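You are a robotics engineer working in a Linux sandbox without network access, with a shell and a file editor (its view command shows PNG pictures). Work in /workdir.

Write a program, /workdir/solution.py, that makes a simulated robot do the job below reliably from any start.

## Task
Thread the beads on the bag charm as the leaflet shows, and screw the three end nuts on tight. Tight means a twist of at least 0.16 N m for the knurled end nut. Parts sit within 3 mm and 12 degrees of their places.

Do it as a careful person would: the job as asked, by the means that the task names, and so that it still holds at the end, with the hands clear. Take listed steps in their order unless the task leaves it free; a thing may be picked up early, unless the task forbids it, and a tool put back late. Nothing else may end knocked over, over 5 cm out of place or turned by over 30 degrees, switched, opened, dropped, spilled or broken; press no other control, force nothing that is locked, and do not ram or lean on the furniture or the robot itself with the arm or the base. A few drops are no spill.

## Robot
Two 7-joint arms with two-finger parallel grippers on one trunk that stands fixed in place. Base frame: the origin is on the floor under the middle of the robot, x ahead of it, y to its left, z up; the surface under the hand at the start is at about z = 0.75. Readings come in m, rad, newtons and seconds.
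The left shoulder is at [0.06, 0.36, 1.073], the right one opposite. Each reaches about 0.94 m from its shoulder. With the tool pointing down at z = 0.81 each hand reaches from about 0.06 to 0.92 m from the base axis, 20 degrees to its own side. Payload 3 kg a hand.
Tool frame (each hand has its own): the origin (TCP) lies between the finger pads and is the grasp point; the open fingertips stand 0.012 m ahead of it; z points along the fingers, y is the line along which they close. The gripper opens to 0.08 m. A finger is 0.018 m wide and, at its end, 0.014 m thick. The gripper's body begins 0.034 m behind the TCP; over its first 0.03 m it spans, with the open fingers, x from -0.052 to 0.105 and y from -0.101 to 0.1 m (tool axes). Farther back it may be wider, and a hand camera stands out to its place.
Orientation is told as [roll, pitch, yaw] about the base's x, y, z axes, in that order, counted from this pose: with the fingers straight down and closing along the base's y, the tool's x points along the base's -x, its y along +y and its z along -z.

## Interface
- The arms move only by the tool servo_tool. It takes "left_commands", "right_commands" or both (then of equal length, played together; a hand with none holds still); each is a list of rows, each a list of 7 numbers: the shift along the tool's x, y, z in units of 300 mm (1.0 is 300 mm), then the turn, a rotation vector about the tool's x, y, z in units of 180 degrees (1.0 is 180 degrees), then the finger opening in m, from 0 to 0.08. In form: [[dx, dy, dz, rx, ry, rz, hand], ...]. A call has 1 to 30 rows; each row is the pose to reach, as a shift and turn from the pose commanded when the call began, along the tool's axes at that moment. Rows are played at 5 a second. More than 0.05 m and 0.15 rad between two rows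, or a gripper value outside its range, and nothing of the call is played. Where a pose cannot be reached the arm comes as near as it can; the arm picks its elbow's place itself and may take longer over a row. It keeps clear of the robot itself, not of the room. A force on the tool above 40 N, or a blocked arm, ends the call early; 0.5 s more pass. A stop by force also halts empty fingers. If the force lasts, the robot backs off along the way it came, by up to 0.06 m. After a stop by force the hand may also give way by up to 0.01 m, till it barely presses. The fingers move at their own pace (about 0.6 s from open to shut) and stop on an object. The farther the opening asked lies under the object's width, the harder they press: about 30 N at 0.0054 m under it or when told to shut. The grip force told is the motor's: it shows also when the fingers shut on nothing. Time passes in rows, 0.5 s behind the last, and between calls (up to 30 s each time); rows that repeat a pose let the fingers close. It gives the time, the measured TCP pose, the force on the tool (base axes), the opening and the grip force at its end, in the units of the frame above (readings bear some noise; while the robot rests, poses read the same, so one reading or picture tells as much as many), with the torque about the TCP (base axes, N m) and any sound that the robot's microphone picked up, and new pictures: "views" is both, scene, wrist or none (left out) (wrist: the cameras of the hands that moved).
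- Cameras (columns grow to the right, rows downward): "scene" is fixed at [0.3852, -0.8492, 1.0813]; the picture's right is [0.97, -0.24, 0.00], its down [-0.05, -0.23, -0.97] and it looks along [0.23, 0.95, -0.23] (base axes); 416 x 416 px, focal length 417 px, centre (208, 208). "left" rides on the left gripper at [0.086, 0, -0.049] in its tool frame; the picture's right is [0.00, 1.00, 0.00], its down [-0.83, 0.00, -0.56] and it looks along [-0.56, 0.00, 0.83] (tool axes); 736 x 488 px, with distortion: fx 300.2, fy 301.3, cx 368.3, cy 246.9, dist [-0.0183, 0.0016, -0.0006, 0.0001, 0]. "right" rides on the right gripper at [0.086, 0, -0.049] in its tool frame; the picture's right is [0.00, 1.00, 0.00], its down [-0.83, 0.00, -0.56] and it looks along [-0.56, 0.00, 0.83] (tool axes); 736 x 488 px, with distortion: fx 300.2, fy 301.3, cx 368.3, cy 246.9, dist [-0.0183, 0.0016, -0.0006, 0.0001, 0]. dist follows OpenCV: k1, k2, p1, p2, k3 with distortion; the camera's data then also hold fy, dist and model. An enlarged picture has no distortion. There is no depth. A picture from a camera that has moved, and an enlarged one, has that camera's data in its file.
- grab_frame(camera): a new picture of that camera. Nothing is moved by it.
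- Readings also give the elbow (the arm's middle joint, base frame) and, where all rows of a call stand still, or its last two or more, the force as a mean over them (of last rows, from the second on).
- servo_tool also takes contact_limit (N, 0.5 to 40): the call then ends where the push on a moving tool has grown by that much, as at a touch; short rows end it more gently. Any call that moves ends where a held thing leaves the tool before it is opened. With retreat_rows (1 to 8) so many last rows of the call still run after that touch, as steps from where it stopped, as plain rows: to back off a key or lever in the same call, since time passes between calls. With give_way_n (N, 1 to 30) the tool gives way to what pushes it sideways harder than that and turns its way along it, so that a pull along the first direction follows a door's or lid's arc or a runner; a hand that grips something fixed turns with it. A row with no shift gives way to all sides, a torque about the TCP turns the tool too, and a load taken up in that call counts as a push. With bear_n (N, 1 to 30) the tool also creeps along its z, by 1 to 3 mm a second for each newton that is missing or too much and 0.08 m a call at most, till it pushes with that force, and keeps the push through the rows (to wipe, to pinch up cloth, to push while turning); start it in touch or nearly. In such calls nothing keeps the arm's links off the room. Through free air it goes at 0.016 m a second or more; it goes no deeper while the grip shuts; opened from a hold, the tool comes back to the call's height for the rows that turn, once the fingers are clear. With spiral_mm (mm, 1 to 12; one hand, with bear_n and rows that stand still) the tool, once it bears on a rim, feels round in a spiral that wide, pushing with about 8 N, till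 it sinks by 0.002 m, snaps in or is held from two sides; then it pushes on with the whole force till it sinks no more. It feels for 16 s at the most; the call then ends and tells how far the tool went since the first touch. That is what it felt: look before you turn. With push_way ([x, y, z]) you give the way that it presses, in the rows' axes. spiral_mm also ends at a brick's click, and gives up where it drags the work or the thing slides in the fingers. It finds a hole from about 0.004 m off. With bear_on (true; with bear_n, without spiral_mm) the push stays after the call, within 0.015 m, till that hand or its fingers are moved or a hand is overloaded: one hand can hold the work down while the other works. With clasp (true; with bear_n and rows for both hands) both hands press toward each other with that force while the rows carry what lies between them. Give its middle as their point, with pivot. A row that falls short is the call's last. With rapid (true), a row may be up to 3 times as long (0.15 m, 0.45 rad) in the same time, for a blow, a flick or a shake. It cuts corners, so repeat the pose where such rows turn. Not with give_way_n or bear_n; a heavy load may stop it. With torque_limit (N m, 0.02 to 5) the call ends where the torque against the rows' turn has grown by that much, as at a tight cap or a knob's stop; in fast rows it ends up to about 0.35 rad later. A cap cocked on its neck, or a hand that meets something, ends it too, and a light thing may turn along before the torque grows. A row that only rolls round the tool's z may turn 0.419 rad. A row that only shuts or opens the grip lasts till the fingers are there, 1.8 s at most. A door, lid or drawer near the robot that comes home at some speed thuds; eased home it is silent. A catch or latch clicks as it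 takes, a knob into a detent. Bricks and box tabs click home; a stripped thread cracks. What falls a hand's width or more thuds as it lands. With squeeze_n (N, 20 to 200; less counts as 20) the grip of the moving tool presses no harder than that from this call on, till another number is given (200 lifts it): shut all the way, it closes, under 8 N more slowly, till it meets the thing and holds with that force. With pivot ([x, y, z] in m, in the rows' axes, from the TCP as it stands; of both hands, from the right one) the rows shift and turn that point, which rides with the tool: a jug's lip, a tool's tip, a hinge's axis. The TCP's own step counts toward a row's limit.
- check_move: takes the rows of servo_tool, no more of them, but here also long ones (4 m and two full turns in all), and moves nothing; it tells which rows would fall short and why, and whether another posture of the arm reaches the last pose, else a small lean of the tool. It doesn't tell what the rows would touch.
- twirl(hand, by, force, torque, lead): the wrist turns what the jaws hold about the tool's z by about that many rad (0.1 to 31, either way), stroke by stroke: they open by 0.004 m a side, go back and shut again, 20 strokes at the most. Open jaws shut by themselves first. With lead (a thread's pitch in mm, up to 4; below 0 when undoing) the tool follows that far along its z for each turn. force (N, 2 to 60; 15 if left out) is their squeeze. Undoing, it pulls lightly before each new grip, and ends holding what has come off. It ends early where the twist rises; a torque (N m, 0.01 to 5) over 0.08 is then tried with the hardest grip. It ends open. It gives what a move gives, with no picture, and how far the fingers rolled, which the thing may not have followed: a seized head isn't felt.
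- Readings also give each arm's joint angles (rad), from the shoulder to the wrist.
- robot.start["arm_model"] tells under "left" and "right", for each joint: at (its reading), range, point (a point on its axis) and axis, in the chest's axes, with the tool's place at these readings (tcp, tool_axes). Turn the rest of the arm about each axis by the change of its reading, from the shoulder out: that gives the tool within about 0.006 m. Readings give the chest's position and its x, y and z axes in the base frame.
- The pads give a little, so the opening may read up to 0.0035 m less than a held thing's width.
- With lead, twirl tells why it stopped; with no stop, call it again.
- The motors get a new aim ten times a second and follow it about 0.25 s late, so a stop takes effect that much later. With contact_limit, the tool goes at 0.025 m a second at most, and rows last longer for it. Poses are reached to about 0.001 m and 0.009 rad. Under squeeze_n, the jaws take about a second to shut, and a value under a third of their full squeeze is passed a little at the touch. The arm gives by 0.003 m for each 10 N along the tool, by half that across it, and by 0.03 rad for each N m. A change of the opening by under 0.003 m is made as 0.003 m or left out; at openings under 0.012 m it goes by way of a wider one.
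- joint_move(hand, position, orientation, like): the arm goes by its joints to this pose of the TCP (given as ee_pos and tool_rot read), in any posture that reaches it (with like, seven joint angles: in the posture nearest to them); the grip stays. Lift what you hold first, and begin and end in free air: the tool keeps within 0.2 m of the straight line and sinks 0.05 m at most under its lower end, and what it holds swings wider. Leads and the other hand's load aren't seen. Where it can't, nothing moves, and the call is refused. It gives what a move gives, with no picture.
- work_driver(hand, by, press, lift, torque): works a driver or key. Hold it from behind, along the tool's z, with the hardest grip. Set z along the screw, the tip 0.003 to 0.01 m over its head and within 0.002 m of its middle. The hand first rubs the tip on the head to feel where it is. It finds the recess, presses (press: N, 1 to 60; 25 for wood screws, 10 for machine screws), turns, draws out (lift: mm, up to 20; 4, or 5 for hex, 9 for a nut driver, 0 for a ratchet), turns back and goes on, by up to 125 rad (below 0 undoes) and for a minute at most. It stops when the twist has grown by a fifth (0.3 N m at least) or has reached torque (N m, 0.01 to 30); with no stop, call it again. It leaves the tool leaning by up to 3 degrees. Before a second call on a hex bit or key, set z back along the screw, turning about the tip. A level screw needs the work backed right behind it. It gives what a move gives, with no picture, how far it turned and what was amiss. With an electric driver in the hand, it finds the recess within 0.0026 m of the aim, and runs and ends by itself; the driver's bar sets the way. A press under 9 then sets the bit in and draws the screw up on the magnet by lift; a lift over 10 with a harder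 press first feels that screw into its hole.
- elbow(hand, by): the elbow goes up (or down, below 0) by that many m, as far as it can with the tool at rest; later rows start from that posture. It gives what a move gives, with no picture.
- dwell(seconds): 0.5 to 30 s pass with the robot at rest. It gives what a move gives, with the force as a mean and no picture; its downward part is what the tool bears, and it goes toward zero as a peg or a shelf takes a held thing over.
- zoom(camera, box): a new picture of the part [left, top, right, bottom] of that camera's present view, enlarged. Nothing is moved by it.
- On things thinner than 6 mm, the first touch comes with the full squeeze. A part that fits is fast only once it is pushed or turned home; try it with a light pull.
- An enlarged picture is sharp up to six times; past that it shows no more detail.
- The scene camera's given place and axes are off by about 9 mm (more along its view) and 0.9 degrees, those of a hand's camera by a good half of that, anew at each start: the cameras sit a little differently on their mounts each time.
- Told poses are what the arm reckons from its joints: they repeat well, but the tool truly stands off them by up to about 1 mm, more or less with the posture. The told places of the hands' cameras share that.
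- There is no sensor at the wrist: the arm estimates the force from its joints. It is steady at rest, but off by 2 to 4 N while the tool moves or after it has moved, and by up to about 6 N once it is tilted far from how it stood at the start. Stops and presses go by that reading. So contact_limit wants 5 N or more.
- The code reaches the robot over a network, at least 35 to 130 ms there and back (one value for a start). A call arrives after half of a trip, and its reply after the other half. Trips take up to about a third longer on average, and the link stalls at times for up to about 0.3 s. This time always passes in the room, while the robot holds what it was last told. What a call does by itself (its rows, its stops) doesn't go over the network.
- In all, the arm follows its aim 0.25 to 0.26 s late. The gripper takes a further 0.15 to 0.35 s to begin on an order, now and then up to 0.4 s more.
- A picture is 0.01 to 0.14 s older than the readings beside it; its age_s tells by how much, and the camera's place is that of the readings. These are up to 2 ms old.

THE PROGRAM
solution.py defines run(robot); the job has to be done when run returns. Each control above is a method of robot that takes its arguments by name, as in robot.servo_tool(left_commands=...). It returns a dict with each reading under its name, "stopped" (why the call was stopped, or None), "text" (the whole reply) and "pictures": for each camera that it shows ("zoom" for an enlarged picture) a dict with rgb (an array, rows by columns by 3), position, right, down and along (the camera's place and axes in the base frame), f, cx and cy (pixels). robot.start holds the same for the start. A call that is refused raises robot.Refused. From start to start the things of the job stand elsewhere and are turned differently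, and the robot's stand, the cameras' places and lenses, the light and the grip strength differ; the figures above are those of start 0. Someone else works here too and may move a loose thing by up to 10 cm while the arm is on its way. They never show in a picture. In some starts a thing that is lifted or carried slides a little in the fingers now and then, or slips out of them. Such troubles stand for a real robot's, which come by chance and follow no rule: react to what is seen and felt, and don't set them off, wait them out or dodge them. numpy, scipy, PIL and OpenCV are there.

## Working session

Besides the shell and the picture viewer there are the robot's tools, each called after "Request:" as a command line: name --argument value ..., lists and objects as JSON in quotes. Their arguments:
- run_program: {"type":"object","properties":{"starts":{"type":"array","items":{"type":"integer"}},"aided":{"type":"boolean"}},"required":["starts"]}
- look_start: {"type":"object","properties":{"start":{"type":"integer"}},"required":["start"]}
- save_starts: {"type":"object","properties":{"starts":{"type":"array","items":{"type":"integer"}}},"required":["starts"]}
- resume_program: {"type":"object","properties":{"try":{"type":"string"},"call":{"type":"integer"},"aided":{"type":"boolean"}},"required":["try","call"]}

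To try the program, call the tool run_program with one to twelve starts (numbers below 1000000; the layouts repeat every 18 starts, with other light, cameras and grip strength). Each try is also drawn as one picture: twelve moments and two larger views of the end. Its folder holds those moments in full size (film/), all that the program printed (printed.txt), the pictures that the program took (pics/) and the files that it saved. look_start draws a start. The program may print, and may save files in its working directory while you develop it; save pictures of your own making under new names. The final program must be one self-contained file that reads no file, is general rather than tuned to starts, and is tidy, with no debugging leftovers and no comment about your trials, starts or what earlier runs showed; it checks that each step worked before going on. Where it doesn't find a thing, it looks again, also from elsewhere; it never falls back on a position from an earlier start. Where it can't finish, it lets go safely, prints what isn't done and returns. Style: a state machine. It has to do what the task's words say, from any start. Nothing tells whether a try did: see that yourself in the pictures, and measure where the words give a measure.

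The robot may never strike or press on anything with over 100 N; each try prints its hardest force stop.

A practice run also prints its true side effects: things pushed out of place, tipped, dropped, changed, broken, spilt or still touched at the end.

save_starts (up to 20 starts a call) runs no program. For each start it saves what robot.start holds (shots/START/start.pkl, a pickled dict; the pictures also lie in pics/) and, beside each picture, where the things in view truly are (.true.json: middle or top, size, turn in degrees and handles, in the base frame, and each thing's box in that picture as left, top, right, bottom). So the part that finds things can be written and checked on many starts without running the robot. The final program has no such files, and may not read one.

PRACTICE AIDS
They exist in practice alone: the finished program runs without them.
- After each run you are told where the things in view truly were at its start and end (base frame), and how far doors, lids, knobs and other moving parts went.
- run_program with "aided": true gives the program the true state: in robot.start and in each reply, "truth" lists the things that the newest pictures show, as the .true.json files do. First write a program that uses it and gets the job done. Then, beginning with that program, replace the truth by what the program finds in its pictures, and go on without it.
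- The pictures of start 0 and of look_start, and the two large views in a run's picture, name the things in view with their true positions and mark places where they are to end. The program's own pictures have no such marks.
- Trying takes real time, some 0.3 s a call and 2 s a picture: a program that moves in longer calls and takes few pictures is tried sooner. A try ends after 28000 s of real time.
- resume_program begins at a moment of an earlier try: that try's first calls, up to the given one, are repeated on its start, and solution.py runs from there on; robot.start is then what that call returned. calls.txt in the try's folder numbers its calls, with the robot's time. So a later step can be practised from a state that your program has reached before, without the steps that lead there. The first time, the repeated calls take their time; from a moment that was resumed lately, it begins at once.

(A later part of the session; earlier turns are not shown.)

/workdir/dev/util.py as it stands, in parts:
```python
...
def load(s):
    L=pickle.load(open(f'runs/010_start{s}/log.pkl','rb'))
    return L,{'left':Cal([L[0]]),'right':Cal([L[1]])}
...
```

```bash
cd /workdir; sed -n 800,1240p dev/sol.py; cat dev/hook.py
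```

```text
    return FINGERTIP * np.cos(lean) + PAD_HALF * abs(np.sin(lean))


def release_lean(held):
    """The lean at which to set a held part down, and the quarter turns from upright that it then has left."""
    upright_at = np.arctan2(-held.axis[0], -held.axis[2])
    alike = 1 if held.kind == 'nut' else 2
    for quarters in (0, 1, -1, 2):
        wanted = wrapped(alike * (upright_at + quarters * np.pi / 2)) / alike
        lean = np.clip(wanted, *LOW_LEANS)
        if abs(lean - wanted) < 21 * DEG:
            break
    return lean, abs(quarters)


def pin_poses(scene, arm, step, tip):
    """The pose over a pin's tip, with the fingers turned away from the next pin, and two poses beside it."""
    twist = np.pi / 2 + STROKE / 2 if step.kind == 'nut' and arm.side < 0 else 50 * DEG
    over = Pose(tip + 24 * MM * UP, scene.yaw - arm.side * twist, 0.0)
    beside = [over.shifted(over.axes @ (MM * np.array([0, way * 38, -25]))) for way in (1, -1)]
    return over, sorted(beside, key=arm.stretch)


def serves(scene, arm, step):
    over, beside = pin_poses(scene, arm, step, scene.tip(step.pin))
    return max(arm.stretch(over), arm.stretch(beside[0])) < 0.706


def plan_grasp(scene, arms, part, step, failed):
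    """The best way to take a part. It is direct if the part can go straight to its pin from there."""
    gap, floor = open_gap(part.kind), scene.surface(part)
    height = 3 * MM if part.kind == 'nut' else 1.3 * MM
    first, spacing = (np.arctan2(part.axis[1], part.axis[0]), np.pi) if part.lying else (scene.yaw, 15 * DEG)
    options = []
    for arm in arms:
        at_hand = np.linalg.norm(arm.pose.at - part.centre) < 0.15
        serving = serves(scene, arm, step)
        for yaw, lean in itertools.product(yaws_for(arm, part.centre, first, spacing), np.arange(-45, 41, 5) * DEG):
            centred = Pose(part.centre, yaw, lean).at_height(part.bottom + height + finger_drop(lean))
            quarters = release_lean(part.into(centred.at, centred.axes))[1]
            cost = arm.strain(centred) + 2 * abs(lean) + 10 * quarters
            cost += 0.5 * abs(yaw - arm.pose.yaw) if at_hand else 1
            cost += 6 * sum(old.arm is arm and abs(old.pose.yaw - yaw) + abs(old.pose.lean - lean) < 0.2
                            for old in failed)
            for shift in span(6 * MM, MM) if cost < np.inf else ():
                pose = centred.shifted(shift * heading(yaw))
                x, _, z = (part.centre - pose.at) @ pose.axes
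                depth = min(PAD_HALF - abs(x), FINGERTIP - z)
                direct = serving and part.axis[2] > 0.95 and abs(lean) < DEG and abs(x) < MM / 2
                if depth > 2.2 * MM:
                    shallow = 3 * max(0.0, 4 - depth / MM) + 0.05 * abs(x) / MM
                    options.append((cost + shallow + (0 if direct else 10), Grasp(arm, pose, direct)))
    obstacles = scene.obstacles(part)
    sag = (floor - part.bottom) * UP
    return cheapest(options, lambda plan: crowding(scene, obstacles, plan.arm, plan.pose.shifted(sag), gap, floor))


def plan_views(scene, arms, part, grasp):
    """An arm and two poses from which it sees a part closely, if possible as it would grasp it."""
    options = []
    for arm in arms:
        for yaw, lean in itertools.product(yaws_for(arm, part.centre, scene.yaw, 15 * DEG),
                                           np.array([0, -15, 15, -30]) * DEG):
            aimed = Pose(part.centre, yaw, lean)
            poses = [aimed.shifted(-aimed.axes @ (MM * np.array([28, way * 20, 68]))) for way in (1, -1)]
            cost = max(arm.strain(pose) for pose in poses) + 4 * abs(lean + 0.05)
            if grasp:
                cost += abs(yaw - grasp.pose.yaw) if arm is grasp.arm else 5
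            options.append((cost, (arm, poses)))
    obstacles = scene.obstacles()

    def further_cost(plan):
        arm, poses = plan
        if any(scene.hides(part.centre, arm.eye(pose), 7 * MM) or clearance(obstacles, arm, pose, 30 * MM) < 5 * MM
               for pose in poses):
            return np.inf
        return 300 * max(scene.trespass(pose) for pose in poses)

    return cheapest(options, further_cost)


def plan_set_down(scene, arms, arm, step):
    """A pose that sets the held part on a free spot of the board, handy for its next grasp."""
    lean, quarters = release_lean(arm.held)
    takers = [other for other in arms if serves(scene, other, step)]
    obstacles = scene.obstacles()
    options = []
    for spot in scene.to_base(grid(span(0.1, 0.025), span(0.25, 0.025), [BOARD_TOP])):
        room = min(box.distance(spot + 7 * MM * UP) for box in obstacles if box.top > BOARD_TOP + MM)
        far = min([np.linalg.norm(spot - taker.shoulder) for taker in ([arm] if quarters else takers)], default=0)
        cost = (200 * max(0.0, 0.05 - room) + 100 * max(0.0, far - (0.66 if quarters else 0.8))
                + 4 * np.linalg.norm(spot - arm.pose.at))
        for yaw in yaws_for(arm, spot, scene.yaw, 30 * DEG) if room > 22 * MM else ():
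            pose = Pose(spot, yaw, lean)
            part = arm.held.out_of(pose.at, pose.axes)
            pose = pose.shifted(max(spot[2] - part.bottom, finger_drop(lean)) * UP - (part.centre - spot) * LEVEL)
            options.append((cost + arm.strain(pose) + 0.3 * abs(yaw - arm.pose.yaw), pose))

    def further_cost(pose):
        # A part that is left lying is taken again with the hand leaning the other way.
        poses = [pose] + [pose._replace(lean=LOW_LEANS[0]).shifted(3 * MM * UP)] * bool(quarters)
        return sum(crowding(scene, obstacles, arm, one, open_gap(arm.held.kind), BOARD_TOP) for one in poses)

    return cheapest(options, further_cost)


# ---------------------------------------------------------------- the job

class Job:
    """The state machine. Each state is a method that returns the next state, or None at the end."""

    MOST_SETBACKS, MOST_SEARCHES, MOST_GRASPS = 8, 6, 12

    # Where the left hand stands (x, y, z, lean); the right hand mirrors it.
    CALIBRATION_POSES = ((0.36, 0.30, 0.95, -30 * DEG), (0.34, 0.24, 0.90, -38 * DEG), (0.40, 0.44, 1.0, -35 * DEG))
    SURVEY_POSES = ((0.56, 0.18, 1.08, 0.0), (0.50, 0.26, 1.14, 0.0), (0.60, 0.16, 1.14, -8 * DEG))
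    # The same, counted from the middle of the board.
    LOOKOUTS = ((-0.06, 0.17, 1.06, -10 * DEG), (-0.01, 0.07, 1.03, -15 * DEG), (-0.12, 0.27, 1.02, -5 * DEG))
    TILES = grid((195, 541), (129, 285))

    def __init__(self, robot):
        self.robot = robot
        self.arms = [Arm(robot, 'left', 1), Arm(robot, 'right', -1)]
        self.scene = self.part = self.tip = None
        self.todo = list(STEPS)
        self.mirages = []
        self.on_pin = self.tight = False
        self.surveys = 0
        self.begin_step()

    def begin_step(self):
        self.setbacks = self.searches = self.grasps = 0
        self.failed = []

    @property
    def step(self):
        return self.todo[0]

    def run(self):
        state = self.calibrate
        while state:
            try:
                state = state()
            except (Setback, self.robot.Refused) as trouble:
                print(f'Setback: {trouble}')
                self.setbacks += 1
                state = self.recover if self.setbacks <= self.MOST_SETBACKS else self.give_up

    # -- getting about

    def travel(self, arm, goal):
        """Go to a pose in free air, by the lowest way that is clear."""
        obstacles = self.scene.obstacles() if self.scene else []
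        gap = max(arm.gap, arm.opening)

        def room(pose):
            return clearance(obstacles, arm, pose, gap)

        wanted = min(12 * MM, room(arm.pose) - MM, room(goal) - MM)
        routes = [[end.at_height(height) for end in (arm.pose, goal) if end.at[2] < height] + [goal]
                  for height in (0.0, 0.86, 0.92, 0.98, 1.05)]
        if np.linalg.norm(goal.at - arm.pose.at) > 0.1:
            routes = routes[1:]
        for route in routes:
            if all(room(pose) > wanted for a, b in zip([arm.pose] + route, route) for pose in a.toward(b, 20 * MM)):
                break
        arm.move(*route)

    def use(self, arm):
        """Work with this arm, the other being out of the way."""
        self.arm = arm
        for other in self.arms:
            if other is not arm and np.linalg.norm(other.pose.at - other.home.at) > 0.01:
                self.travel(other, other.home)

    def let_go(self):
        self.arm.set_fingers(max(self.arm.opening + FINGER_PLAY + MM, 15 * MM))
        self.arm.held = None

    # -- finding things

    def calibrate(self):
        for arm in self.arms:
            for x, y, z, lean in self.CALIBRATION_POSES:
                self.travel(arm, Pose(np.array([x, y * arm.side, z]), 0.0, lean))
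                if arm.calibrate():
                    break
            else:
                raise Setback(f'the {arm.name} camera does not show the finger pads')
        return self.survey

    def survey(self):
        x, y, z, lean = self.SURVEY_POSES[self.surveys % len(self.SURVEY_POSES)]
        self.surveys += 1
        views = []
        for arm in self.arms:
            self.use(arm)
            arm.gap = 0.08
            self.travel(arm, Pose(np.array([x, y * arm.side, z]), 0.0, lean))
            views.append(arm.zoom(arm.size / 2, arm.size[0]))
        board, score = find_board(views, grid(0.7 + span(0.2, 0.01), span(0.3, 0.01), span(0.5, 0.05)), (5, 2.5, 1))
        if score < 0.4:
            raise Setback('the work board is not seen')
        leaflet, score = find_leaflet(views, board)
        if score < 0.45:
            raise Setback('the leaflet is not seen')
        self.scene = Scene(board, leaflet)
        return self.search

    def search(self):
        if self.searches >= self.MOST_SEARCHES:
            print(f'No {self.step.kind} part that can be taken was found.')
            return self.give_up
        scene = self.scene
        x, y, z, lean = self.LOOKOUTS[self.searches % len(self.LOOKOUTS)]
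        self.searches += 1
        views = []
        for arm in sorted(self.arms, key=lambda arm: arm is not self.arm):
            self.use(arm)
            lookout = Pose(scene.to_base([x, y * arm.side, z]), scene.yaw, lean)
            while arm.stretch(lookout) > 0.68:
                lookout = lookout.shifted(0.01 * unit(arm.shoulder - lookout.at))
            arm.gap = 0.08
            self.travel(arm, lookout)
            views += [arm.zoom(middle, 390) for middle in self.TILES]
        nearby = scene.board + grid(span(0.02, 0.002), span(0.02, 0.002), span(0.03, 0.01))
        scene.board, _ = find_board(views, nearby, (2, 1))
        scene.parts = []
        for part in sorted((part for view in views for part in spot_parts(view, scene)), key=lambda p: -p.score):
            if all(np.linalg.norm((part.centre - other.centre) * LEVEL) > 16 * MM for other in scene.parts):
                scene.parts.append(part)
        return self.choose

    def choose(self):
        pin, kind = self.step

        def letdowns(part):
            return sum(np.linalg.norm(part.centre - mirage) < 15 * MM for mirage in self.mirages)

        def doubt(part):
            return (2 * letdowns(part) + part.kinds.index(kind) + 8 * max(0.0, 0.6 - part.score)
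                    + np.linalg.norm(part.centre - self.scene.to_base([0, 0.15 * pin, BOARD_TOP])))

        likely = [part for part in self.scene.parts if kind in part.kinds and letdowns(part) < self.searches + 1]
        if not likely:
            return self.search
        self.part = min(likely, key=doubt)
        return self.inspect

    def inspect(self):
        scene, guess = self.scene, self.part
        plan = plan_views(scene, self.arms, guess, plan_grasp(scene, self.arms, guess, self.step, self.failed))
        if plan is None:
            self.mirages.append(guess.centre)
            return self.choose
        arm, poses = plan
        self.use(arm)
        arm.gap = 30 * MM
        views = []
        for pose in poses:
            self.travel(arm, pose)
            views.append(arm.look_at(guess.centre, 4.5))
        part = measure_part(views, guess)
        if part.score < 0.7:
            self.mirages.append(guess.centre)
            return self.search
        self.part = part
        scene.parts = [other for other in scene.parts
                       if other is not guess and np.linalg.norm(other.centre - part.centre) > 13 * MM] + [part]
        return self.pick if part.kind == self.step.kind else self.choose

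    # -- handling a part

    def pick(self):
        scene, part = self.scene, self.part
        if self.grasps >= self.MOST_GRASPS:
            return self.give_up
        self.grasps += 1
        grasp = plan_grasp(scene, self.arms, part, self.step, self.failed)
        if grasp is None:
            self.mirages.append(part.centre)
            return self.choose
        arm, pose, direct = grasp
        self.failed.append(grasp)
        self.use(arm)
        arm.gap = open_gap(part.kind)
        self.travel(arm, pose.shifted(25 * MM * UP))
        arm.lower(pose.at[2] + 4 * MM, step=4 * MM)
        if arm.pose.at[2] > pose.at[2] + 5 * MM or arm.lower(pose.at[2]) > 2 * MM:
            raise Setback('the fingers came down on something')
        arm.set_fingers(0.0)
        if not arm.holds(part.kind):
            raise Setback(f'the fingers did not close on the {part.kind} part')
        held = part.into(*arm.measured())
        arm.held = held._replace(centre=held.centre * [1, 0, 1])
        scene.parts = [other for other in scene.parts if other is not part]
        arm.rise(25 * MM)
        self.check_grip()
        self.failed.pop()
        return self.align if direct else self.set_down

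    def check_grip(self):
        if not self.arm.holds(self.arm.held.kind):
            raise Setback(f'the {self.arm.held.kind} part has slipped out')

    def set_down(self):
        arm = self.arm
        pose = plan_set_down(self.scene, self.arms, arm, self.step)
        if pose is None:
            raise Setback('there is no free spot on the board')
        self.travel(arm, pose.shifted(20 * MM * UP))
        self.check_grip()
        arm.lower(pose.at[2] + 8 * MM, step=4 * MM)
        arm.lower(pose.at[2] - MM / 2)
        part = arm.held.out_of(*arm.measured())
        self.let_go()
        arm.rise(25 * MM)
        self.part = part._replace(centre=part.centre * LEVEL + (BOARD_TOP + part.shape.half) * UP)
        self.scene.parts.append(self.part)
        return self.inspect

    def align(self):
        arm, scene = self.arm, self.scene
        guess = scene.tip(self.step.pin)
        over, beside = pin_poses(scene, arm, self.step, guess)
        for pose in beside:
            self.travel(arm, pose)
            first = arm.look_at(guess, 5)
            tip, score = find_tip([first], guess, 10 * MM)
            if score > 0.45:
                arm.move(over.shifted((tip - guess) * LEVEL))
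                tip, score = find_tip([first, arm.look_at(tip, 6)], tip * LEVEL + guess[2] * UP, 3 * MM)
            if score > 0.45:
                break
        else:
            raise Setback(f'the tip of the {PIN_NAMES[self.step.pin]} pin is not seen')
        self.tip = tip
        self.check_grip()
        find_in_hand(arm.look_at(arm.held.out_of(*arm.measured()).centre, 6), arm)
        return self.seat if self.step.kind == 'nut' else self.thread

    def feel_for_pin(self, centre_height, slack):
        """Lower the held part over the tip till its centre is at that height, give or take the slack."""
        arm = self.arm
        axes = arm.pose.axes
        offset = axes @ arm.held.centre
        for shift in FEELING_SHIFTS:
            above = self.tip + shift * axes[:, 0] + (arm.held.shape.half + 3 * MM) * UP - offset
            arm.move(arm.pose._replace(at=above), step=5 * MM)
            left = arm.lower(centre_height - offset[2])
            self.check_grip()
            if left < slack:
                return left
            arm.move(arm.pose.at_height(above[2]), step=5 * MM)
        raise Setback(f'the {arm.held.kind} part does not go onto the pin')

    def thread(self):
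        arm = self.arm
        self.feel_for_pin(self.tip[2] - arm.held.shape.half - 2 * MM, arm.held.shape.half)
        self.on_pin = True
        self.let_go()
        return self.confirm

    def seat(self):
        arm = self.arm
        self.feel_for_pin(self.tip[2] + THREAD_LENGTH - 3 * MM, 5.6 * MM)
        start = arm.pose.shifted(-MM / 2 * UP)
        arm.move(start, start._replace(yaw=self.scene.yaw - arm.side * np.pi / 2 - STROKE / 2))
        self.check_grip()
        self.on_pin, arm.held = True, None
        return self.screw

    def screw(self):
        arm = self.arm
        gap = 2 * SHAPES['nut'].radius + 4 * MM
        home = Pose(self.tip + 8.5 * MM * UP, self.scene.yaw - arm.side * np.pi / 2 - STROKE / 2, 0.0)
        for left in np.arange(THREAD_LENGTH, 0.1 * MM, -THREAD_PITCH * STROKE / (2 * np.pi))[1:]:
            arm.stroke(home.shifted(left * UP), gap)
            if not arm.holds('nut'):
                raise Setback('the nut has left the pin')
        arm.set_fingers(gap)
        for _ in range(10):
            arm.gap = gap
            arm.move(home._replace(yaw=home.yaw + 0.9 * STROKE))
            self.tight = arm.tighten(TIGHTENING_TORQUE)
            if self.tight:
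                break
        return self.confirm

    def confirm(self):
        arm, (pin, kind) = self.arm, self.step
        below = sum(2 * SHAPES[step.kind].half for step in STEPS[:-len(self.todo)] if step.pin == pin)
        place = self.tip * LEVEL + (self.tip[2] - PIN_TOPS[pin] + BAR_TOP + below + SHAPES[kind].half) * UP
        arm.move(arm.pose.at_height(self.tip[2] + 40 * MM), step=20 * MM)
        part = find_on_pin(arm.look_at(place, 4.5), kind, self.tip, place[2] + span(5 * MM, MM / 2))
        self.on_pin = False
        if part.score < -1.0:
            raise Setback(f'the {kind} part is not on the {PIN_NAMES[pin]} pin')
        self.todo.pop(0)
        self.tight = False
        self.begin_step()
        return self.choose if self.todo else self.finish

    # -- endings and trouble

    def recover(self):
        arm = self.arm
        if arm.held is None or arm.opening < 8 * MM:
            self.let_go()
        if arm.pose.at[2] < 0.9:
            arm.rise(25 * MM)
        if arm.held is not None:
            return self.set_down
        if self.on_pin:
            return self.confirm
        if self.scene is None:
            return self.survey if self.surveys else self.calibrate
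        return self.search

    def finish(self):
        for arm in self.arms:
            self.travel(arm, arm.home)
        print('All beads are threaded and the three end nuts are tight.')

    def give_up(self):
        for action in (self.set_down if self.arm.held else self.let_go, lambda: self.arm.rise(25 * MM),
                       *[lambda arm=arm: self.travel(arm, arm.home) for arm in self.arms]):
            try:
                action()
            except (Setback, self.robot.Refused) as trouble:
                print(f'Setback: {trouble}')
        print('Not done: ' + ', '.join(f'{kind} on the {PIN_NAMES[pin]} pin' for pin, kind in self.todo))


def run(robot):
    Job(robot).run()


# ======== development hook (not part of the final program) ========
import pickle as _pickle, time as _time, traceback as _tb
_LOG = None; _REC = []; _S = dict(calls=0, truth=[], t=0.0, known={}, job=None)
def _log(*a):
    print('%6.1f #%d' % (_S['t'], _S['calls']), *a, file=_LOG, flush=True)
def _mm(v): return np.round(np.asarray(v) * 1000, 1).tolist()
_K = {0.015: 'gold', 0.017: 'white', 0.018: 'teal', 0.019: 'red'}
def _kind(t):
    return 'nut' if 'nut' in t['name'] else _K.get((t.get('size') or [0])[0]) if 'bead' in t['name'] else None
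def _near(c):
    ts = [t for t in _S['truth'] if _kind(t)]
    if not ts: return ''
    t = min(ts, key=lambda t: np.linalg.norm(c - t['centre']))
    return 'TRUE %s tilt %s err %s' % (_kind(t), t.get('tilt'), _mm(c - t['centre']))
class _Proxy:
    def __init__(s, r): s._r = r; s.start = r.start; s.Refused = r.Refused
    def __getattr__(s, name):
        def call(**kw):
            try: r = getattr(s._r, name)(**kw)
            except s._r.Refused as e:
                _S['calls'] += 1; _log('REFUSED', name, e); raise
            _S['calls'] += 1; _S['t'] = r.get('time_s', _S['t'])
            if r.get('truth'): _S['truth'] = r['truth']
            extra = [l for l in r['text'].split('\n') if not l.startswith(('left', 'right', 'chest', 'time_s', 'stops so'))] if name != 'zoom' else []
            if extra:
                h = kw.get('hand') or [k for k in kw if k.endswith('_commands')][0][:-9]
                _log('   reply', name, r[h + '_ee_pos'], r[h + '_wrist_force'], 'gap', r[h + '_finger_gap'], ' / '.join(extra)[:150])
            return r
        return call
_vi = View.__init__
def _view_init(s, picture, eye, axes): _vi(s, picture, eye, axes); s.call = _S['calls']
View.__init__ = _view_init
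def _vrec(v): return dict(call=v.call, eye=v.eye, axes=v.axes, f=v.focal, middle=v.middle)
def _rec(tag, views, **kw): _REC.append(dict(tag=tag, views=[_vrec(v) for v in views], truth=_S['truth'], **kw))
def _wrap(name, after):
    f = globals()[name]
    def g(*a):
        r = f(*a); after(r, *a); return r
    globals()[name] = g
def _part(p): return '%s %s axis %s score %.2f' % ('/'.join(p.kinds), _mm(p.centre), np.round(p.axis, 2).tolist(), p.score)
def _a_pads(r, views, gaps): _log('   pads', _mm(r[0]), _mm(rotation_vector(r[1])), '%.2f' % r[2]); _rec('pads', views, gaps=gaps)
def _a_board(r, views, *a): _log('   board', _mm(r[0]), '%.2f' % r[1]); _rec('board', views, result=r)
def _a_leaf(r, views, *a): _log('   leaflet', _mm(r[0]), '%.2f' % r[1]); _rec('leaflet', views, result=r)
def _a_meas(r, views, guess):
    _log('   part', _part(r), 'moved', _mm(r.centre - guess.centre), 'bottom %.1f' % (r.bottom * 1000), _near(r.centre)); _rec('part', views, result=tuple(r), guess=tuple(guess))
def _a_tip(r, views, guess, reach):
    bar = [t['centre'] for t in _S['truth'] if t['name'] == 'charm bar']; pin = _S['job'].step.pin
    e = 'TRUE err tool %s' % _mm((r[0] - [bar[0][0], bar[0][1] + 0.035 * pin, PIN_TOPS[pin]]) @ _S['job'].arm.pose.axes) if bar else ''
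    if len(views) > 1 or r[1] < 0.55: _log('   tip', len(views), _mm(r[0]), '%.2f' % r[1], e)
    _rec('tip', views, result=r, guess=guess)
def _a_pin(r, view, kind, tip, heights):
    _log('   on pin', _part(r), 'dz %.1f' % ((r.centre[2] - np.mean(heights)) * 1000), _near(r.centre)); _rec('pin', [view], result=tuple(r), tip=tip, heights=heights)
def _a_hand(r, view, arm):
    at, axes = arm.measured()
    _log('   in hand', _part(r), 'expected', _mm(arm.held.centre), np.round(arm.held.axis, 2).tolist(), 'gap', arm.opening, _near(at + axes @ arm.held.centre))
    _rec('hand', [view], result=tuple(r.out_of(at, axes)), expected=tuple(arm.held.out_of(at, axes)), pose=(at, axes))
def _pose(p): return '%s yaw %.0f lean %.0f' % (_mm(p.at), p.yaw / DEG, p.lean / DEG)
def _a_grasp(r, scene, arms, part, step, failed):
    if _S.get('state') != 'pick': return
    if r is None: _log('   no grasp'); return
    _log('   grasp', r.arm.name, _pose(r.pose), 'direct' if r.direct else 'staged', 'in tool', _mm(part.into(r.pose.at, r.pose.axes).centre),
         'room %.1f' % (1000 * clearance(scene.obstacles(part), r.arm, r.pose.shifted((scene.surface(part) - part.bottom) * UP), open_gap(part.kind), scene.surface(part))), 'stretch %.3f' % r.arm.stretch(r.pose))
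def _a_down(r, *a): _log('   set down', r and _pose(r))
for _n, _f in (('fit_pads', _a_pads), ('find_board', _a_board), ('find_leaflet', _a_leaf), ('measure_part', _a_meas), ('find_tip', _a_tip),
               ('find_on_pin', _a_pin), ('find_in_hand', _a_hand), ('plan_grasp', _a_grasp), ('plan_set_down', _a_down)):
    _wrap(_n, _f)
def _state(name):
    f = getattr(Job, name)
    def g(s):
        _S['state'] = name
        _log(name.upper(), tuple(s.todo[0]) if s.todo and name in ('choose', 'confirm') else '', s.arm.name if name in ('align',) else '', 'real %.0f' % (_time.time() - _S['t0']) if name == 'choose' else '')
        try: r = f(s)
        except Setback as e: _log('   SETBACK', e); raise
        if name == 'search' and s.scene:
            _log('   found', len(s.scene.parts), ' '.join('%s(%d,%d)%.2f' % ('/'.join(k[0] for k in p.kinds), *(s.scene.to_board(p.centre)[:2] * 1000), p.score) for p in s.scene.parts))
            _REC.append(dict(tag='found', views=[], parts=[tuple(p) for p in s.scene.parts]))
        return r
    setattr(Job, name, g)
for _n in 'calibrate survey search choose inspect pick set_down align thread seat screw confirm recover finish give_up'.split(): _state(_n)
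_low = Arm.lower
def _lower(s, height, **kw):
    r = _low(s, height, **kw); at, axes = s.measured()
    if r or not kw: _log('   lower left %.1f' % (r * 1000), 'miss', _mm((at - s.pose.at) @ axes), 'F', s.reading[s.name + '_wrist_force'], 'gap', s.opening)
    return r
Arm.lower = _lower
def run(robot):
    global _LOG
    _LOG = open('log.txt', 'w'); _S['t0'] = _time.time()
    try:
        job = _S['job'] = Job(_Proxy(robot))
        globals().get('_prepare', lambda job: None)(job)
        job.run()
    except Exception:
        _log(_tb.format_exc()); print('CRASH', _tb.format_exc()[-600:])
    _log('END real %.0f' % (_time.time() - _S['t0']))
    _pickle.dump(_REC, open('rec.pkl', 'wb'))
```

```bash
cd /workdir; for s in 0 4 9; do echo "=== $s"; grep -n -m1 SETBACK.*short runs/016_start$s/log.txt | cut -d: -f1 | { read n; sed -n "$((n-14)),$((n+8))p" runs/016_start$s/log.txt | cut -c1-200; }; done
```

```text
=== 0
 415.3 #274    lower left 0.0 miss [-0.1, -0.3, 0.1] F [0.5, -1.4, -0.7] gap 0.0154
 416.8 #275 CONFIRM (0, 'white')  
 418.6 #277    on pin white [658.9, -50.9, 854.7] axis [0.0, 0.0, 1.0] score 0.99 dz 1.0 TRUE white tilt 180 err [-1.1, -1.9, -0.3]
 418.6 #277 CHOOSE (-1, 'nut')  real 637
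 418.6 #277 INSPECT   
 429.1 #283    part nut [558.2, -176.0, 768.3] axis [0.0, 0.0, 1.0] score 0.88 moved [-0.1, -0.0, 0.4] bottom 761.3 TRUE nut tilt 0 err [0.2, -2.0, -0.7]
 429.1 #283 PICK   
 429.1 #283    grasp left [558.2, -176.0, 776.3] yaw -75 lean 0 direct in tool [0.0, 0.0, 8.0] room 17.0 stretch 0.650
 436.4 #286    lower left 0.0 miss [-0.2, 0.2, -0.2] F [-0.5, 2.3, -2.0] gap 0.0224
 439.4 #288 ALIGN  left 
 443.8 #292    tip 2 [659.9, -85.1, 854.0] 0.81 TRUE err tool [-0.0, -0.2, -0.0]
 443.8 #293    in hand nut [-0.1, -1.0, 7.8] axis [-0.09, 0.0, -1.0] score 0.38 expected [0.2, -0.0, 8.2] [0.0, 0.0, -1.0] gap 0.0136 TRUE nut tilt 1 err [1.3, -1.7, -0.8]
 443.8 #293 SEAT   
 447.9 #295    lower left 0.0 miss [-0.8, -0.0, -2.7] F [-0.5, -0.3, 3.6] gap 0.0136
 454.2 #298    SETBACK the left arm falls short of its aim
 454.2 #298 RECOVER   
 456.9 #300 SET_DOWN   
 456.9 #300    set down [568.3, -150.5, 777.2] yaw -120 lean 0
 464.6 #304    lower left 0.0 miss [1.6, -0.6, 2.7] F [1.7, 0.3, 2.0] gap 0.0133
 467.4 #306 INSPECT   
 470.6 #310    part nut [571.3, -145.6, 765.1] axis [0.89, -0.45, 0.0] score 0.65 moved [2.6, 3.0, -3.9] bottom 757.7 TRUE nut tilt 89 err [-1.7, -4.6, -4.9]
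 470.6 #310 SEARCH   
 484.1 #322    board [643.3, -50.3, 2.6] 0.13
=== 4
 429.9 #279    lower left 0.0 miss [-0.0, 0.2, 0.3] F [-0.6, -0.2, -0.3] gap 0.0164
 431.0 #280 CONFIRM (0, 'white')  
 432.8 #282    on pin white [711.8, 50.9, 854.1] axis [0.0, 0.0, 1.0] score 0.94 dz -0.5 TRUE white tilt 0 err [1.8, -0.1, -0.9]
 432.8 #282 CHOOSE (-1, 'nut')  real 644
 432.8 #282 INSPECT   
 442.0 #287    part nut [628.6, -27.9, 769.6] axis [0.0, 0.0, 1.0] score 0.93 moved [-0.0, 0.1, -0.2] bottom 762.6 TRUE nut tilt 0 err [0.6, 0.1, 0.6]
 442.0 #287 PICK   
 442.0 #287    grasp right [628.6, -27.9, 777.6] yaw 60 lean 0 direct in tool [0.0, 0.0, 8.0] room 21.6 stretch 0.577
 449.9 #290    lower left 0.0 miss [0.0, -0.4, -0.3] F [1.1, 0.2, 0.2] gap 0.0208
 452.9 #292 ALIGN  right 
 458.5 #296    tip 2 [710.7, 15.3, 854.6] 0.83 TRUE err tool [0.3, -0.7, -0.6]
 458.5 #297    in hand nut [-0.4, -0.5, 7.6] axis [-0.42, 0.0, -0.91] score 0.42 expected [-0.0, 0.0, 8.2] [-0.0, 0.0, -1.0] gap 0.0135 TRUE nut tilt 0 err [-0.2, 0.1, -0.0]
 458.5 #297 SEAT   
 462.6 #299    lower left 0.0 miss [0.1, 0.4, -3.3] F [-2.0, 0.0, 5.4] gap 0.0135
 469.3 #302    SETBACK the right arm falls short of its aim
 469.3 #302 RECOVER   
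 472.0 #304 SET_DOWN   
 472.0 #304    set down [698.0, -74.3, 777.2] yaw 60 lean 0
 478.6 #307    lower left 0.0 miss [0.1, -0.2, -2.0] F [-1.1, 0.2, 6.0] gap 0.0135
 483.3 #310 INSPECT   
 486.4 #314    part nut [695.4, -78.5, 769.4] axis [0.86, -0.52, 0.0] score 0.79 moved [-2.7, -4.1, 0.4] bottom 762.0 TRUE nut tilt 120 err [1.4, 0.5, -0.6]
 486.4 #314 PICK   
 486.4 #314    grasp right [694.5, -78.0, 779.6] yaw 149 lean 25 staged in tool [5.2, 0.0, 8.8] room 5.8 stretch 0.668
=== 9
 819.2 #410    reply twirl [0.7597, 0.1371, 0.8634] [0.5, -1.0, -0.7] gap 0.0231 fingers rolled: 0.995 / strokes: 2 / stopped: the twist at the wrist rose to the torque asked for
 819.2 #410 CONFIRM (1, 'nut')  
 820.8 #412    on pin nut [761.4, 136.1, 852.8] axis [0.0, 0.0, 1.0] score 0.67 dz -1.0 TRUE nut tilt 0 err [1.4, 1.1, -1.2]
 820.8 #412 CHOOSE (0, 'nut')  real 2064
 820.8 #412 INSPECT   
 827.9 #417    part nut [680.7, 100.9, 768.5] axis [0.0, 0.0, 1.0] score 0.75 moved [0.6, 0.1, -0.5] bottom 761.5 TRUE nut tilt 0 err [0.7, 0.9, -0.5]
 827.9 #417 PICK   
 827.9 #417    grasp left [680.7, 100.9, 776.5] yaw -15 lean 0 direct in tool [0.0, 0.0, 8.0] room 8.1 stretch 0.591
 835.8 #420    lower left 0.0 miss [-0.5, 0.2, -0.0] F [0.2, -1.3, 1.4] gap 0.021
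 838.7 #422 ALIGN  left 
 843.4 #426    tip 2 [760.6, 102.1, 869.2] 0.83 TRUE err tool [1.3, 1.8, -0.2]
 843.4 #427    in hand nut [-0.1, 1.0, 7.4] axis [0.09, -0.0, -1.0] score 0.48 expected [0.4, -0.0, 8.0] [0.0, 0.0, -1.0] gap 0.0136 TRUE nut tilt 0 err [-0.1, 0.1, -1.0]
 843.4 #427 SEAT   
 847.6 #429    lower left 0.0 miss [-0.4, -0.4, -2.0] F [-0.3, 0.2, 2.6] gap 0.0136
 853.9 #432    SETBACK the left arm falls short of its aim
 853.9 #432 RECOVER   
 856.9 #434 SET_DOWN   
 856.9 #434    set down [673.2, 25.4, 777.0] yaw -120 lean 0
 859.5 #435    reply servo_tool [0.6719, 0.0249, 0.798] [-0.1, 0.1, 0.0] gap 0.0 stopped in row 10 (left hand): the held thing left the tool; the commanded pose is now the measured one
 859.5 #435    SETBACK the left arm was stopped: stopped in row 10 (left hand): the held thing left the tool; the commanded pose is now the measured one
 859.5 #435 RECOVER   
 862.3 #437 SEARCH   
 874.5 #449    board [748.3, 101.2, -0.1] 0.24
```

```bash
cd /workdir; s=13; grep -n -m1 "SETBACK.*left the pin" runs/016_start$s/log.txt | cut -d: -f1 | { read n; sed -n "$((n-14)),$((n+8))p" runs/016_start$s/log.txt | cut -c1-200; }; echo; for s in 0 1 3 4 5 7 9 10 13 14 15 17; do echo "== $s"; awk '/SEAT/{f=1} /CONFIRM|RECOVER/{f=0} f' runs/016_start$s/log.txt | grep -v "SEAT\|SCREW" | cut -c1-170 | sed 's/stopped: the twist at the wrist//; s/reply //' | head -12; done
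```

```text
 370.7 #252 CONFIRM (0, 'white')  
 372.4 #254    on pin white [660.6, 52.0, 853.8] axis [0.0, 0.0, 1.0] score 0.99 dz -0.5 TRUE white tilt 180 err [-0.4, 1.0, -1.2]
 372.4 #254 CHOOSE (-1, 'nut')  real 600
 372.4 #254 INSPECT   
 377.0 #258    part nut [566.7, -119.2, 768.1] axis [0.0, 0.0, 1.0] score 0.91 moved [0.1, -0.2, -0.7] bottom 761.1 TRUE nut tilt 0 err [0.7, 1.8, -0.9]
 377.0 #258 PICK   
 377.0 #258    grasp left [566.7, -119.2, 776.1] yaw -75 lean 0 direct in tool [0.0, 0.0, 8.0] room 46.0 stretch 0.616
 384.3 #261    lower left 0.0 miss [-0.4, 0.1, 0.0] F [1.6, -0.3, -1.5] gap 0.0214
 387.0 #263 ALIGN  left 
 391.4 #267    tip 2 [659.5, 17.1, 853.3] 0.84 TRUE err tool [1.2, 0.3, 0.7]
 391.4 #268    in hand nut [0.0, 0.0, 7.8] axis [-0.25, -0.0, -0.97] score 0.35 expected [0.3, -0.0, 8.2] [0.0, -0.0, -1.0] gap 0.0143 TRUE nut tilt 0 err [-1.2, 1.2, -1.6]
 391.4 #268 SEAT   
 395.5 #270    lower left 0.0 miss [-0.5, -0.3, -2.9] F [-1.3, 1.0, 3.6] gap 0.0143
 401.8 #273 SCREW   
 406.1 #274    SETBACK the nut has left the pin
 406.1 #274 RECOVER   
 409.2 #276 CONFIRM (-1, 'nut')  
 410.5 #278    on pin nut [658.5, 16.1, 848.8] axis [0.0, 0.0, 1.0] score 0.38 dz -4.5 TRUE white tilt 0 err [-2.5, 0.1, 8.8]
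 410.5 #278 CHOOSE (1, 'nut')  real 708
 410.5 #278 INSPECT   
 417.8 #283    part nut [555.3, 195.8, 769.1] axis [0.0, 0.0, 1.0] score 0.98 moved [0.6, 0.2, -0.4] bottom 762.1 TRUE nut tilt 0 err [-0.7, 1.8, 0.1]
 417.8 #283 PICK   
 417.8 #283    grasp left [555.3, 195.8, 777.1] yaw -45 lean 0 direct in tool [0.0, 0.0, 8.0] room 46.0 stretch 0.443

== 0
 447.9 #295    lower left 0.0 miss [-0.8, -0.0, -2.7] F [-0.5, -0.3, 3.6] gap 0.0136
 454.2 #298    SETBACK the left arm falls short of its aim
== 1
 497.6 #311    lower left 0.0 miss [0.4, -0.1, -4.8] F [-1.3, 1.1, 5.1] gap 0.0143
 617.2 #340    twirl [0.7595, 0.0155, 0.8621] [-0.3, 1.8, -0.9] gap 0.0233 fingers rolled: 0.035 / strokes: 2 /  rose to the torque a
 649.3 #360    servo_tool [0.7599, 0.085, 0.868] [-0.6, 0.2, 0.8] gap 0.0134 stopped in row 9 (left hand): the force on the tool changed by as much as was asked; th
 649.3 #360    lower left 4.9 miss [-0.2, 0.8, -0.0] F [-0.6, 0.2, 0.8] gap 0.0134
 764.0 #387    twirl [0.7588, 0.0851, 0.8616] [0.2, 1.2, -0.3] gap 0.0223 fingers rolled: 0.035 / strokes: 2 /  rose to the torque as
 791.5 #405    servo_tool [0.7598, 0.0496, 0.8818] [0.9, 0.9, 2.5] gap 0.0134 stopped in row 9 (left hand): the force on the tool changed by as much as was asked; t
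 791.5 #405    lower left 4.4 miss [-0.3, 0.7, 0.0] F [0.9, 0.9, 2.5] gap 0.0134
 906.2 #432    twirl [0.7592, 0.0496, 0.8769] [-1.4, -1.9, 2.2] gap 0.0233 fingers rolled: 0.035 / strokes: 2 /  rose to the torque a
== 3
 427.5 #293    lower left 0.0 miss [-0.6, 0.2, -3.8] F [-2.4, 0.6, 7.4] gap 0.0134
 546.2 #322    twirl [0.6604, -0.0328, 0.861] [-0.6, -1.2, 0.1] gap 0.023 fingers rolled: 1.204 / strokes: 2
 556.6 #324    twirl [0.66, -0.0336, 0.8618] [-0.2, -0.5, -0.3] gap 0.0231 fingers rolled: 1.204 / strokes: 2
 575.8 #326    twirl [0.6601, -0.0334, 0.8617] [-0.4, 0.3, 0.6] gap 0.0228 fingers rolled: 1.204 / strokes: 2
 586.1 #328    twirl [0.6599, -0.0334, 0.8607] [-1.0, -1.0, 1.7] gap 0.0223 fingers rolled: 1.204 / strokes: 2
 605.4 #330    twirl [0.6588, -0.0332, 0.8617] [0.2, 0.2, -1.3] gap 0.0228 fingers rolled: 1.204 / strokes: 2
 622.2 #332    twirl [0.6604, -0.0318, 0.8615] [-2.1, -0.6, 0.2] gap 0.0225 fingers rolled: 0.768 / strokes: 2 /  rose to the torque 
 647.8 #350    servo_tool [0.6597, 0.0371, 0.8658] [-1.1, -1.4, 2.6] gap 0.0134 stopped in row 9 (left hand): the force on the tool changed by as much as was asked;
 647.8 #350    lower left 4.0 miss [-0.1, -0.5, -0.0] F [-1.1, -1.4, 2.6] gap 0.0134
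 755.8 #377    twirl [0.6609, 0.0372, 0.8616] [-1.7, 0.4, -0.2] gap 0.023 fingers rolled: 1.204 / strokes: 2
 774.9 #379    twirl [0.6604, 0.0363, 0.861] [-1.2, 0.1, 0.5] gap 0.0228 fingers rolled: 1.204 / strokes: 2
 793.1 #381    twirl [0.6603, 0.0366, 0.8611] [0.3, -0.9, 0.3] gap 0.0228 fingers rolled: 1.204 / strokes: 2
== 4
 462.6 #299    lower left 0.0 miss [0.1, 0.4, -3.3] F [-2.0, 0.0, 5.4] gap 0.0135
 469.3 #302    SETBACK the right arm falls short of its aim
== 5
 525.5 #324    servo_tool [0.7606, 0.0139, 0.8667] [0.3, -0.3, 0.8] gap 0.0135 stopped in row 9 (left hand): the force on the tool changed by as much as was asked; 
 525.5 #324    lower left 4.2 miss [-1.0, 0.2, 0.0] F [0.3, -0.3, 0.8] gap 0.0135
 637.8 #351    twirl [0.76, 0.0143, 0.8624] [0.5, 0.0, 0.4] gap 0.0224 fingers rolled: 0.035 / strokes: 2 /  rose to the torque asked
 664.5 #369    lower left 0.0 miss [-0.4, 0.2, -3.1] F [-0.9, 0.0, 6.0] gap 0.0142
 781.3 #398    twirl [0.7594, 0.0854, 0.8641] [-0.1, 0.6, 0.3] gap 0.0234 fingers rolled: 0.384 / strokes: 2 /  rose to the torque as
 810.0 #417    servo_tool [0.76, 0.0495, 0.8823] [0.9, -0.3, 1.5] gap 0.0132 stopped in row 9 (left hand): the force on the tool changed by as much as was asked; th
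 810.0 #417    lower left 4.1 miss [0.3, 0.6, 0.0] F [0.9, -0.3, 1.5] gap 0.0132
 925.6 #444    twirl [0.76, 0.0492, 0.8776] [0.9, -0.1, 0.6] gap 0.0234 fingers rolled: 0.209 / strokes: 2 /  rose to the torque aske
== 7
 574.9 #340    servo_tool [0.761, 0.1141, 0.8677] [-0.3, -0.3, -1.0] gap 0.0133 stopped in row 9 (left hand): the force on the tool changed by as much as was asked;
 574.9 #340    lower left 5.5 miss [0.5, 0.9, -0.0] F [-0.3, -0.3, -1.0] gap 0.0133
 691.3 #367    twirl [0.7602, 0.1133, 0.8616] [-1.3, -1.4, -0.3] gap 0.0226 fingers rolled: 0.035 / strokes: 2 /  rose to the torque 
 718.3 #385    lower left 0.0 miss [0.3, 0.5, -3.1] F [-0.6, 1.2, 3.9] gap 0.0133
 843.5 #414    twirl [0.7597, 0.1837, 0.8621] [-0.5, -2.1, -0.2] gap 0.0233 fingers rolled: 0.995 / strokes: 2 /  rose to the torque 
 871.7 #432    servo_tool [0.7608, 0.1498, 0.8823] [-0.6, -0.3, -0.6] gap 0.0137 stopped in row 9 (left hand): the force on the tool changed by as much as was asked
 871.7 #432    lower left 4.1 miss [0.1, 0.7, -0.0] F [-0.6, -0.3, -0.6] gap 0.0137
 989.9 #459    twirl [0.7609, 0.1498, 0.8788] [2.0, -1.2, 0.3] gap 0.0229 fingers rolled: 0.995 / strokes: 2 /  rose to the torque as
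== 9
 545.4 #336    lower left 0.0 miss [-0.3, 0.1, -3.6] F [-0.6, 0.7, 5.9] gap 0.0143
 666.9 #363    twirl [0.761, 0.0655, 0.8618] [0.5, 0.5, 0.8] gap 0.0224 fingers rolled: 0.192 / strokes: 2 /  rose to the torque aske
 693.3 #381    lower left 0.0 miss [-0.9, -0.4, -3.8] F [0.5, -1.2, 5.7] gap 0.0136
 819.2 #410    twirl [0.7597, 0.1371, 0.8634] [0.5, -1.0, -0.7] gap 0.0231 fingers rolled: 0.995 / strokes: 2 /  rose to the torque a
 847.6 #429    lower left 0.0 miss [-0.4, -0.4, -2.0] F [-0.3, 0.2, 2.6] gap 0.0136
 853.9 #432    SETBACK the left arm falls short of its aim
== 10
 641.4 #399    lower left 0.0 miss [-0.6, 0.2, -5.3] F [-1.9, 0.6, 7.9] gap 0.0143
 757.8 #426    twirl [0.7601, 0.0657, 0.8619] [-0.8, -1.1, 0.7] gap 0.0223 fingers rolled: 0.209 / strokes: 2 /  rose to the torque a
 790.1 #446    servo_tool [0.7599, 0.1369, 0.8659] [0.4, -0.3, 0.8] gap 0.014 stopped in row 9 (left hand): the force on the tool changed by as much as was asked; t
 790.1 #446    lower left 3.9 miss [0.3, 0.5, 0.0] F [0.4, -0.3, 0.8] gap 0.014
 906.0 #473    twirl [0.7598, 0.1357, 0.8614] [-0.6, 0.6, 0.4] gap 0.0232 fingers rolled: 0.384 / strokes: 2 /  rose to the torque as
 934.0 #492    lower left 0.0 miss [-0.3, -0.4, -3.5] F [-2.7, -0.3, 7.4] gap 0.0136
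 940.4 #495    SETBACK the left arm falls short of its aim
== 13
 395.5 #270    lower left 0.0 miss [-0.5, -0.3, -2.9] F [-1.3, 1.0, 3.6] gap 0.0143
 406.1 #274    SETBACK the nut has left the pin
 436.4 #295    servo_tool [0.6603, 0.0862, 0.8665] [0.2, 0.9, -1.8] gap 0.0136 stopped in row 9 (left hand): the force on the tool changed by as much as was asked; 
 436.4 #295    lower left 5.1 miss [-0.1, -0.1, -0.0] F [0.2, 0.9, -1.8] gap 0.0136
 542.7 #322    twirl [0.6597, 0.0867, 0.861] [1.6, 0.8, -0.7] gap 0.0231 fingers rolled: 1.204 / strokes: 2
 554.0 #324    twirl [0.6604, 0.0865, 0.8605] [0.7, 1.5, -2.2] gap 0.0231 fingers rolled: 1.204 / strokes: 2
 565.3 #326    twirl [0.6599, 0.0861, 0.8608] [1.0, 1.0, -1.1] gap 0.0231 fingers rolled: 1.204 / strokes: 2
 576.0 #328    twirl [0.66, 0.0867, 0.8615] [1.5, 0.3, -1.4] gap 0.0221 fingers rolled: 1.204 / strokes: 2
 586.8 #330    twirl [0.6603, 0.0863, 0.8608] [1.8, 0.7, -1.5] gap 0.0221 fingers rolled: 1.204 / strokes: 2
 597.5 #332    twirl [0.6599, 0.0857, 0.8609] [1.4, 0.4, -2.2] gap 0.0224 fingers rolled: 1.204 / strokes: 2
 617.0 #334    twirl [0.6594, 0.0864, 0.8611] [1.5, 1.2, -0.9] gap 0.0224 fingers rolled: 1.204 / strokes: 3
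 636.5 #336    twirl [0.6606, 0.0865, 0.8612] [1.0, -0.2, -1.9] gap 0.0224 fingers rolled: 1.204 / strokes: 3
== 14
 505.3 #334    lower left 0.0 miss [0.2, -0.1, -3.7] F [-3.9, -1.7, 5.4] gap 0.0141
 512.0 #337    SETBACK the right arm falls short of its aim
== 15
 572.4 #355    servo_tool [0.7598, -0.0346, 0.8672] [0.7, 0.1, 2.6] gap 0.0133 stopped in row 9 (right hand): the force on the tool changed by as much as was asked;
 572.4 #355    lower left 4.0 miss [0.0, -0.2, -0.0] F [0.7, 0.1, 2.6] gap 0.0133
 691.3 #382    twirl [0.7601, -0.0346, 0.8624] [-0.5, 0.8, 2.5] gap 0.023 fingers rolled: 0.367 / strokes: 2 /  rose to the torque as
 750.2 #416    lower left 0.0 miss [-0.2, 0.5, -4.6] F [-1.9, -0.4, 6.2] gap 0.0133
 866.9 #445    twirl [0.7606, 0.0349, 0.862] [1.4, -0.4, 0.2] gap 0.0234 fingers rolled: 0.035 / strokes: 2 /  rose to the torque ask
 894.1 #463    lower left 0.0 miss [0.0, 0.1, -4.1] F [-1.4, 0.4, 4.9] gap 0.0137
1010.5 #492    twirl [0.7608, 0.0004, 0.8764] [0.6, -0.5, -1.7] gap 0.023 fingers rolled: 0.035 / strokes: 2 /  rose to the torque as
== 17
 402.6 #266    servo_tool [0.6607, 0.0654, 0.867] [1.3, -1.3, -0.3] gap 0.0135 stopped in row 9 (right hand): the force on the tool changed by as much as was asked;
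 402.6 #266    lower left 4.6 miss [0.4, -0.3, -0.0] F [1.3, -1.3, -0.3] gap 0.0135
 522.1 #293    twirl [0.6597, 0.0653, 0.8619] [0.6, -0.2, 0.7] gap 0.0234 fingers rolled: 0.995 / strokes: 2 /  rose to the torque as
 551.9 #312    servo_tool [0.6609, 0.1347, 0.868] [-0.7, 1.6, 0.2] gap 0.0135 stopped in row 9 (left hand): the force on the tool changed by as much as was asked; t
 551.9 #312    lower left 4.8 miss [-0.3, 0.5, -0.0] F [-0.7, 1.6, 0.2] gap 0.0135
 671.1 #339    twirl [0.6604, 0.1348, 0.8626] [-1.8, 2.0, 0.2] gap 0.0234 fingers rolled: 0.995 / strokes: 2 /  rose to the torque as
 700.6 #358    servo_tool [0.6609, 0.0999, 0.8823] [-0.1, 0.2, 1.4] gap 0.0138 stopped in row 9 (left hand): the force on the tool changed by as much as was asked; 
 700.6 #358    lower left 4.3 miss [-0.2, 0.0, 0.0] F [-0.1, 0.2, 1.4] gap 0.0138
 820.8 #385    twirl [0.6604, 0.1, 0.8777] [-2.7, 2.2, -2.0] gap 0.0234 fingers rolled: 0.995 / strokes: 2 /  rose to the torque aske
```

```bash
cd /workdir; ls runs/016_start13 | head -20; sed -n '268,278p' runs/016_start13/calls.txt | cut -c1-260; grep -n "twirl" runs/016_start13/log.txt | cut -c1-170 | sed -n '8,30p'; cat runs/016_start13/printed.txt | head
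```

```text
calls.txt
film
film.png
log.txt
pics
printed.txt
rec.pkl
solution.py
268 391.6 s zoom
269 393.2 s servo_tool
270 395.5 s servo_tool
271 399.5 s servo_tool
272 400.6 s servo_tool
273 401.8 s servo_tool
274 406.1 s servo_tool
275 407.6 s servo_tool
276 409.2 s servo_tool
277 410.5 s servo_tool
278 410.6 s zoom
193: 636.5 #336    reply twirl [0.6606, 0.0865, 0.8612] [1.0, -0.2, -1.9] gap 0.0224 fingers rolled: 1.204 / strokes: 3
194: 655.4 #338    reply twirl [0.6605, 0.0862, 0.8605] [0.8, 0.5, -1.7] gap 0.0224 fingers rolled: 1.204 / strokes: 3
195: 673.8 #340    reply twirl [0.66, 0.0859, 0.8609] [1.1, -0.4, -1.8] gap 0.0224 fingers rolled: 0.768 / strokes: 2 / stopped: the twist at the wrist rose to the torque
211: 807.7 #386    reply twirl [0.6603, 0.0524, 0.8765] [0.8, 0.1, -1.6] gap 0.0238 fingers rolled: 1.204 / strokes: 2
212: 827.7 #388    reply twirl [0.6597, 0.0499, 0.8766] [1.2, 0.3, -1.6] gap 0.0238 fingers rolled: 1.204 / strokes: 2
213: 838.5 #390    reply twirl [0.66, 0.0515, 0.8759] [1.4, 0.1, -1.3] gap 0.0238 fingers rolled: 1.204 / strokes: 2
214: 858.4 #392    reply twirl [0.6597, 0.0513, 0.8759] [2.0, -0.3, -2.0] gap 0.0241 fingers rolled: 1.204 / strokes: 2
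215: 869.2 #394    reply twirl [0.6594, 0.0524, 0.8768] [1.4, -0.2, -1.2] gap 0.0241 fingers rolled: 1.204 / strokes: 2
216: 888.5 #396    reply twirl [0.6597, 0.0502, 0.8763] [0.5, 0.0, -2.5] gap 0.0235 fingers rolled: 0.977 / strokes: 2 / stopped: the twist at the wrist rose to the torqu
Setback: the nut has left the pin
All beads are threaded and the three end nuts are tight.
```

```bash
cd /workdir; cat dev/mk.sh; ls dev; grep -l _prepare dev/*.py; grep -m3 "board\|leaflet\|pads" runs/016_start13/log.txt;  grep -m2 " board" runs/016_start13/log.txt; python3 - <<'E'
import pickle
R=pickle.load(open('/workdir/runs/016_start13/rec.pkl','rb'))
t=[r for r in R if r['tag']=='hand'][-1]['truth']
print([x for x in t if 'nut' in x['name']][:2])
E
```

```text
#!/bin/bash
cd /workdir; cat dev/sol.py dev/hook.py "$@" > solution.py; python3 -c "import ast;ast.parse(open('solution.py').read())"
base.py
core.py
hook.py
m1.py
mk.sh
mont.py
sol.py
src
t_cal.py
t_cal2.py
t_chk.py
t_leaf.py
t_nut.py
t_part.py
t_plan.py
t_surv.py
t_surv2.py
t_tip.py
tab.py
tab2.py
util.py
v1.png
v2.png
x_check.py
x_short.py
dev/hook.py
dev/x_short.py
   4.7 #5    pads [-2.8, -10.9, -2.0] [-6.3, -21.8, 1.5] 0.78
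   9.7 #10    pads [3.1, 7.4, -6.2] [-1.7, -10.1, -4.9] 0.85
  19.5 #16    board [642.4, 51.9, -1.9] 0.51
  19.5 #16    board [642.4, 51.9, -1.9] 0.51
  27.6 #27    board [642.4, 50.5, -1.1] 0.15
[{'name': 'knurled end nut', 'centre': [0.66, 0.086, 0.854], 'size': [0.015, 0.015, 0.014], 'yaw': 146.0, 'tilt': 0, 'foot_top_z': [0.847, 0.861]}, {'name': 'knurled end nut', 'centre': [0.66, 0.052, 0.884], 'size': [0.015, 0.015, 0.014], 'yaw': 119.0, 'tilt': 0, 'foot_top_z': [0.877, 0.891]}]
```

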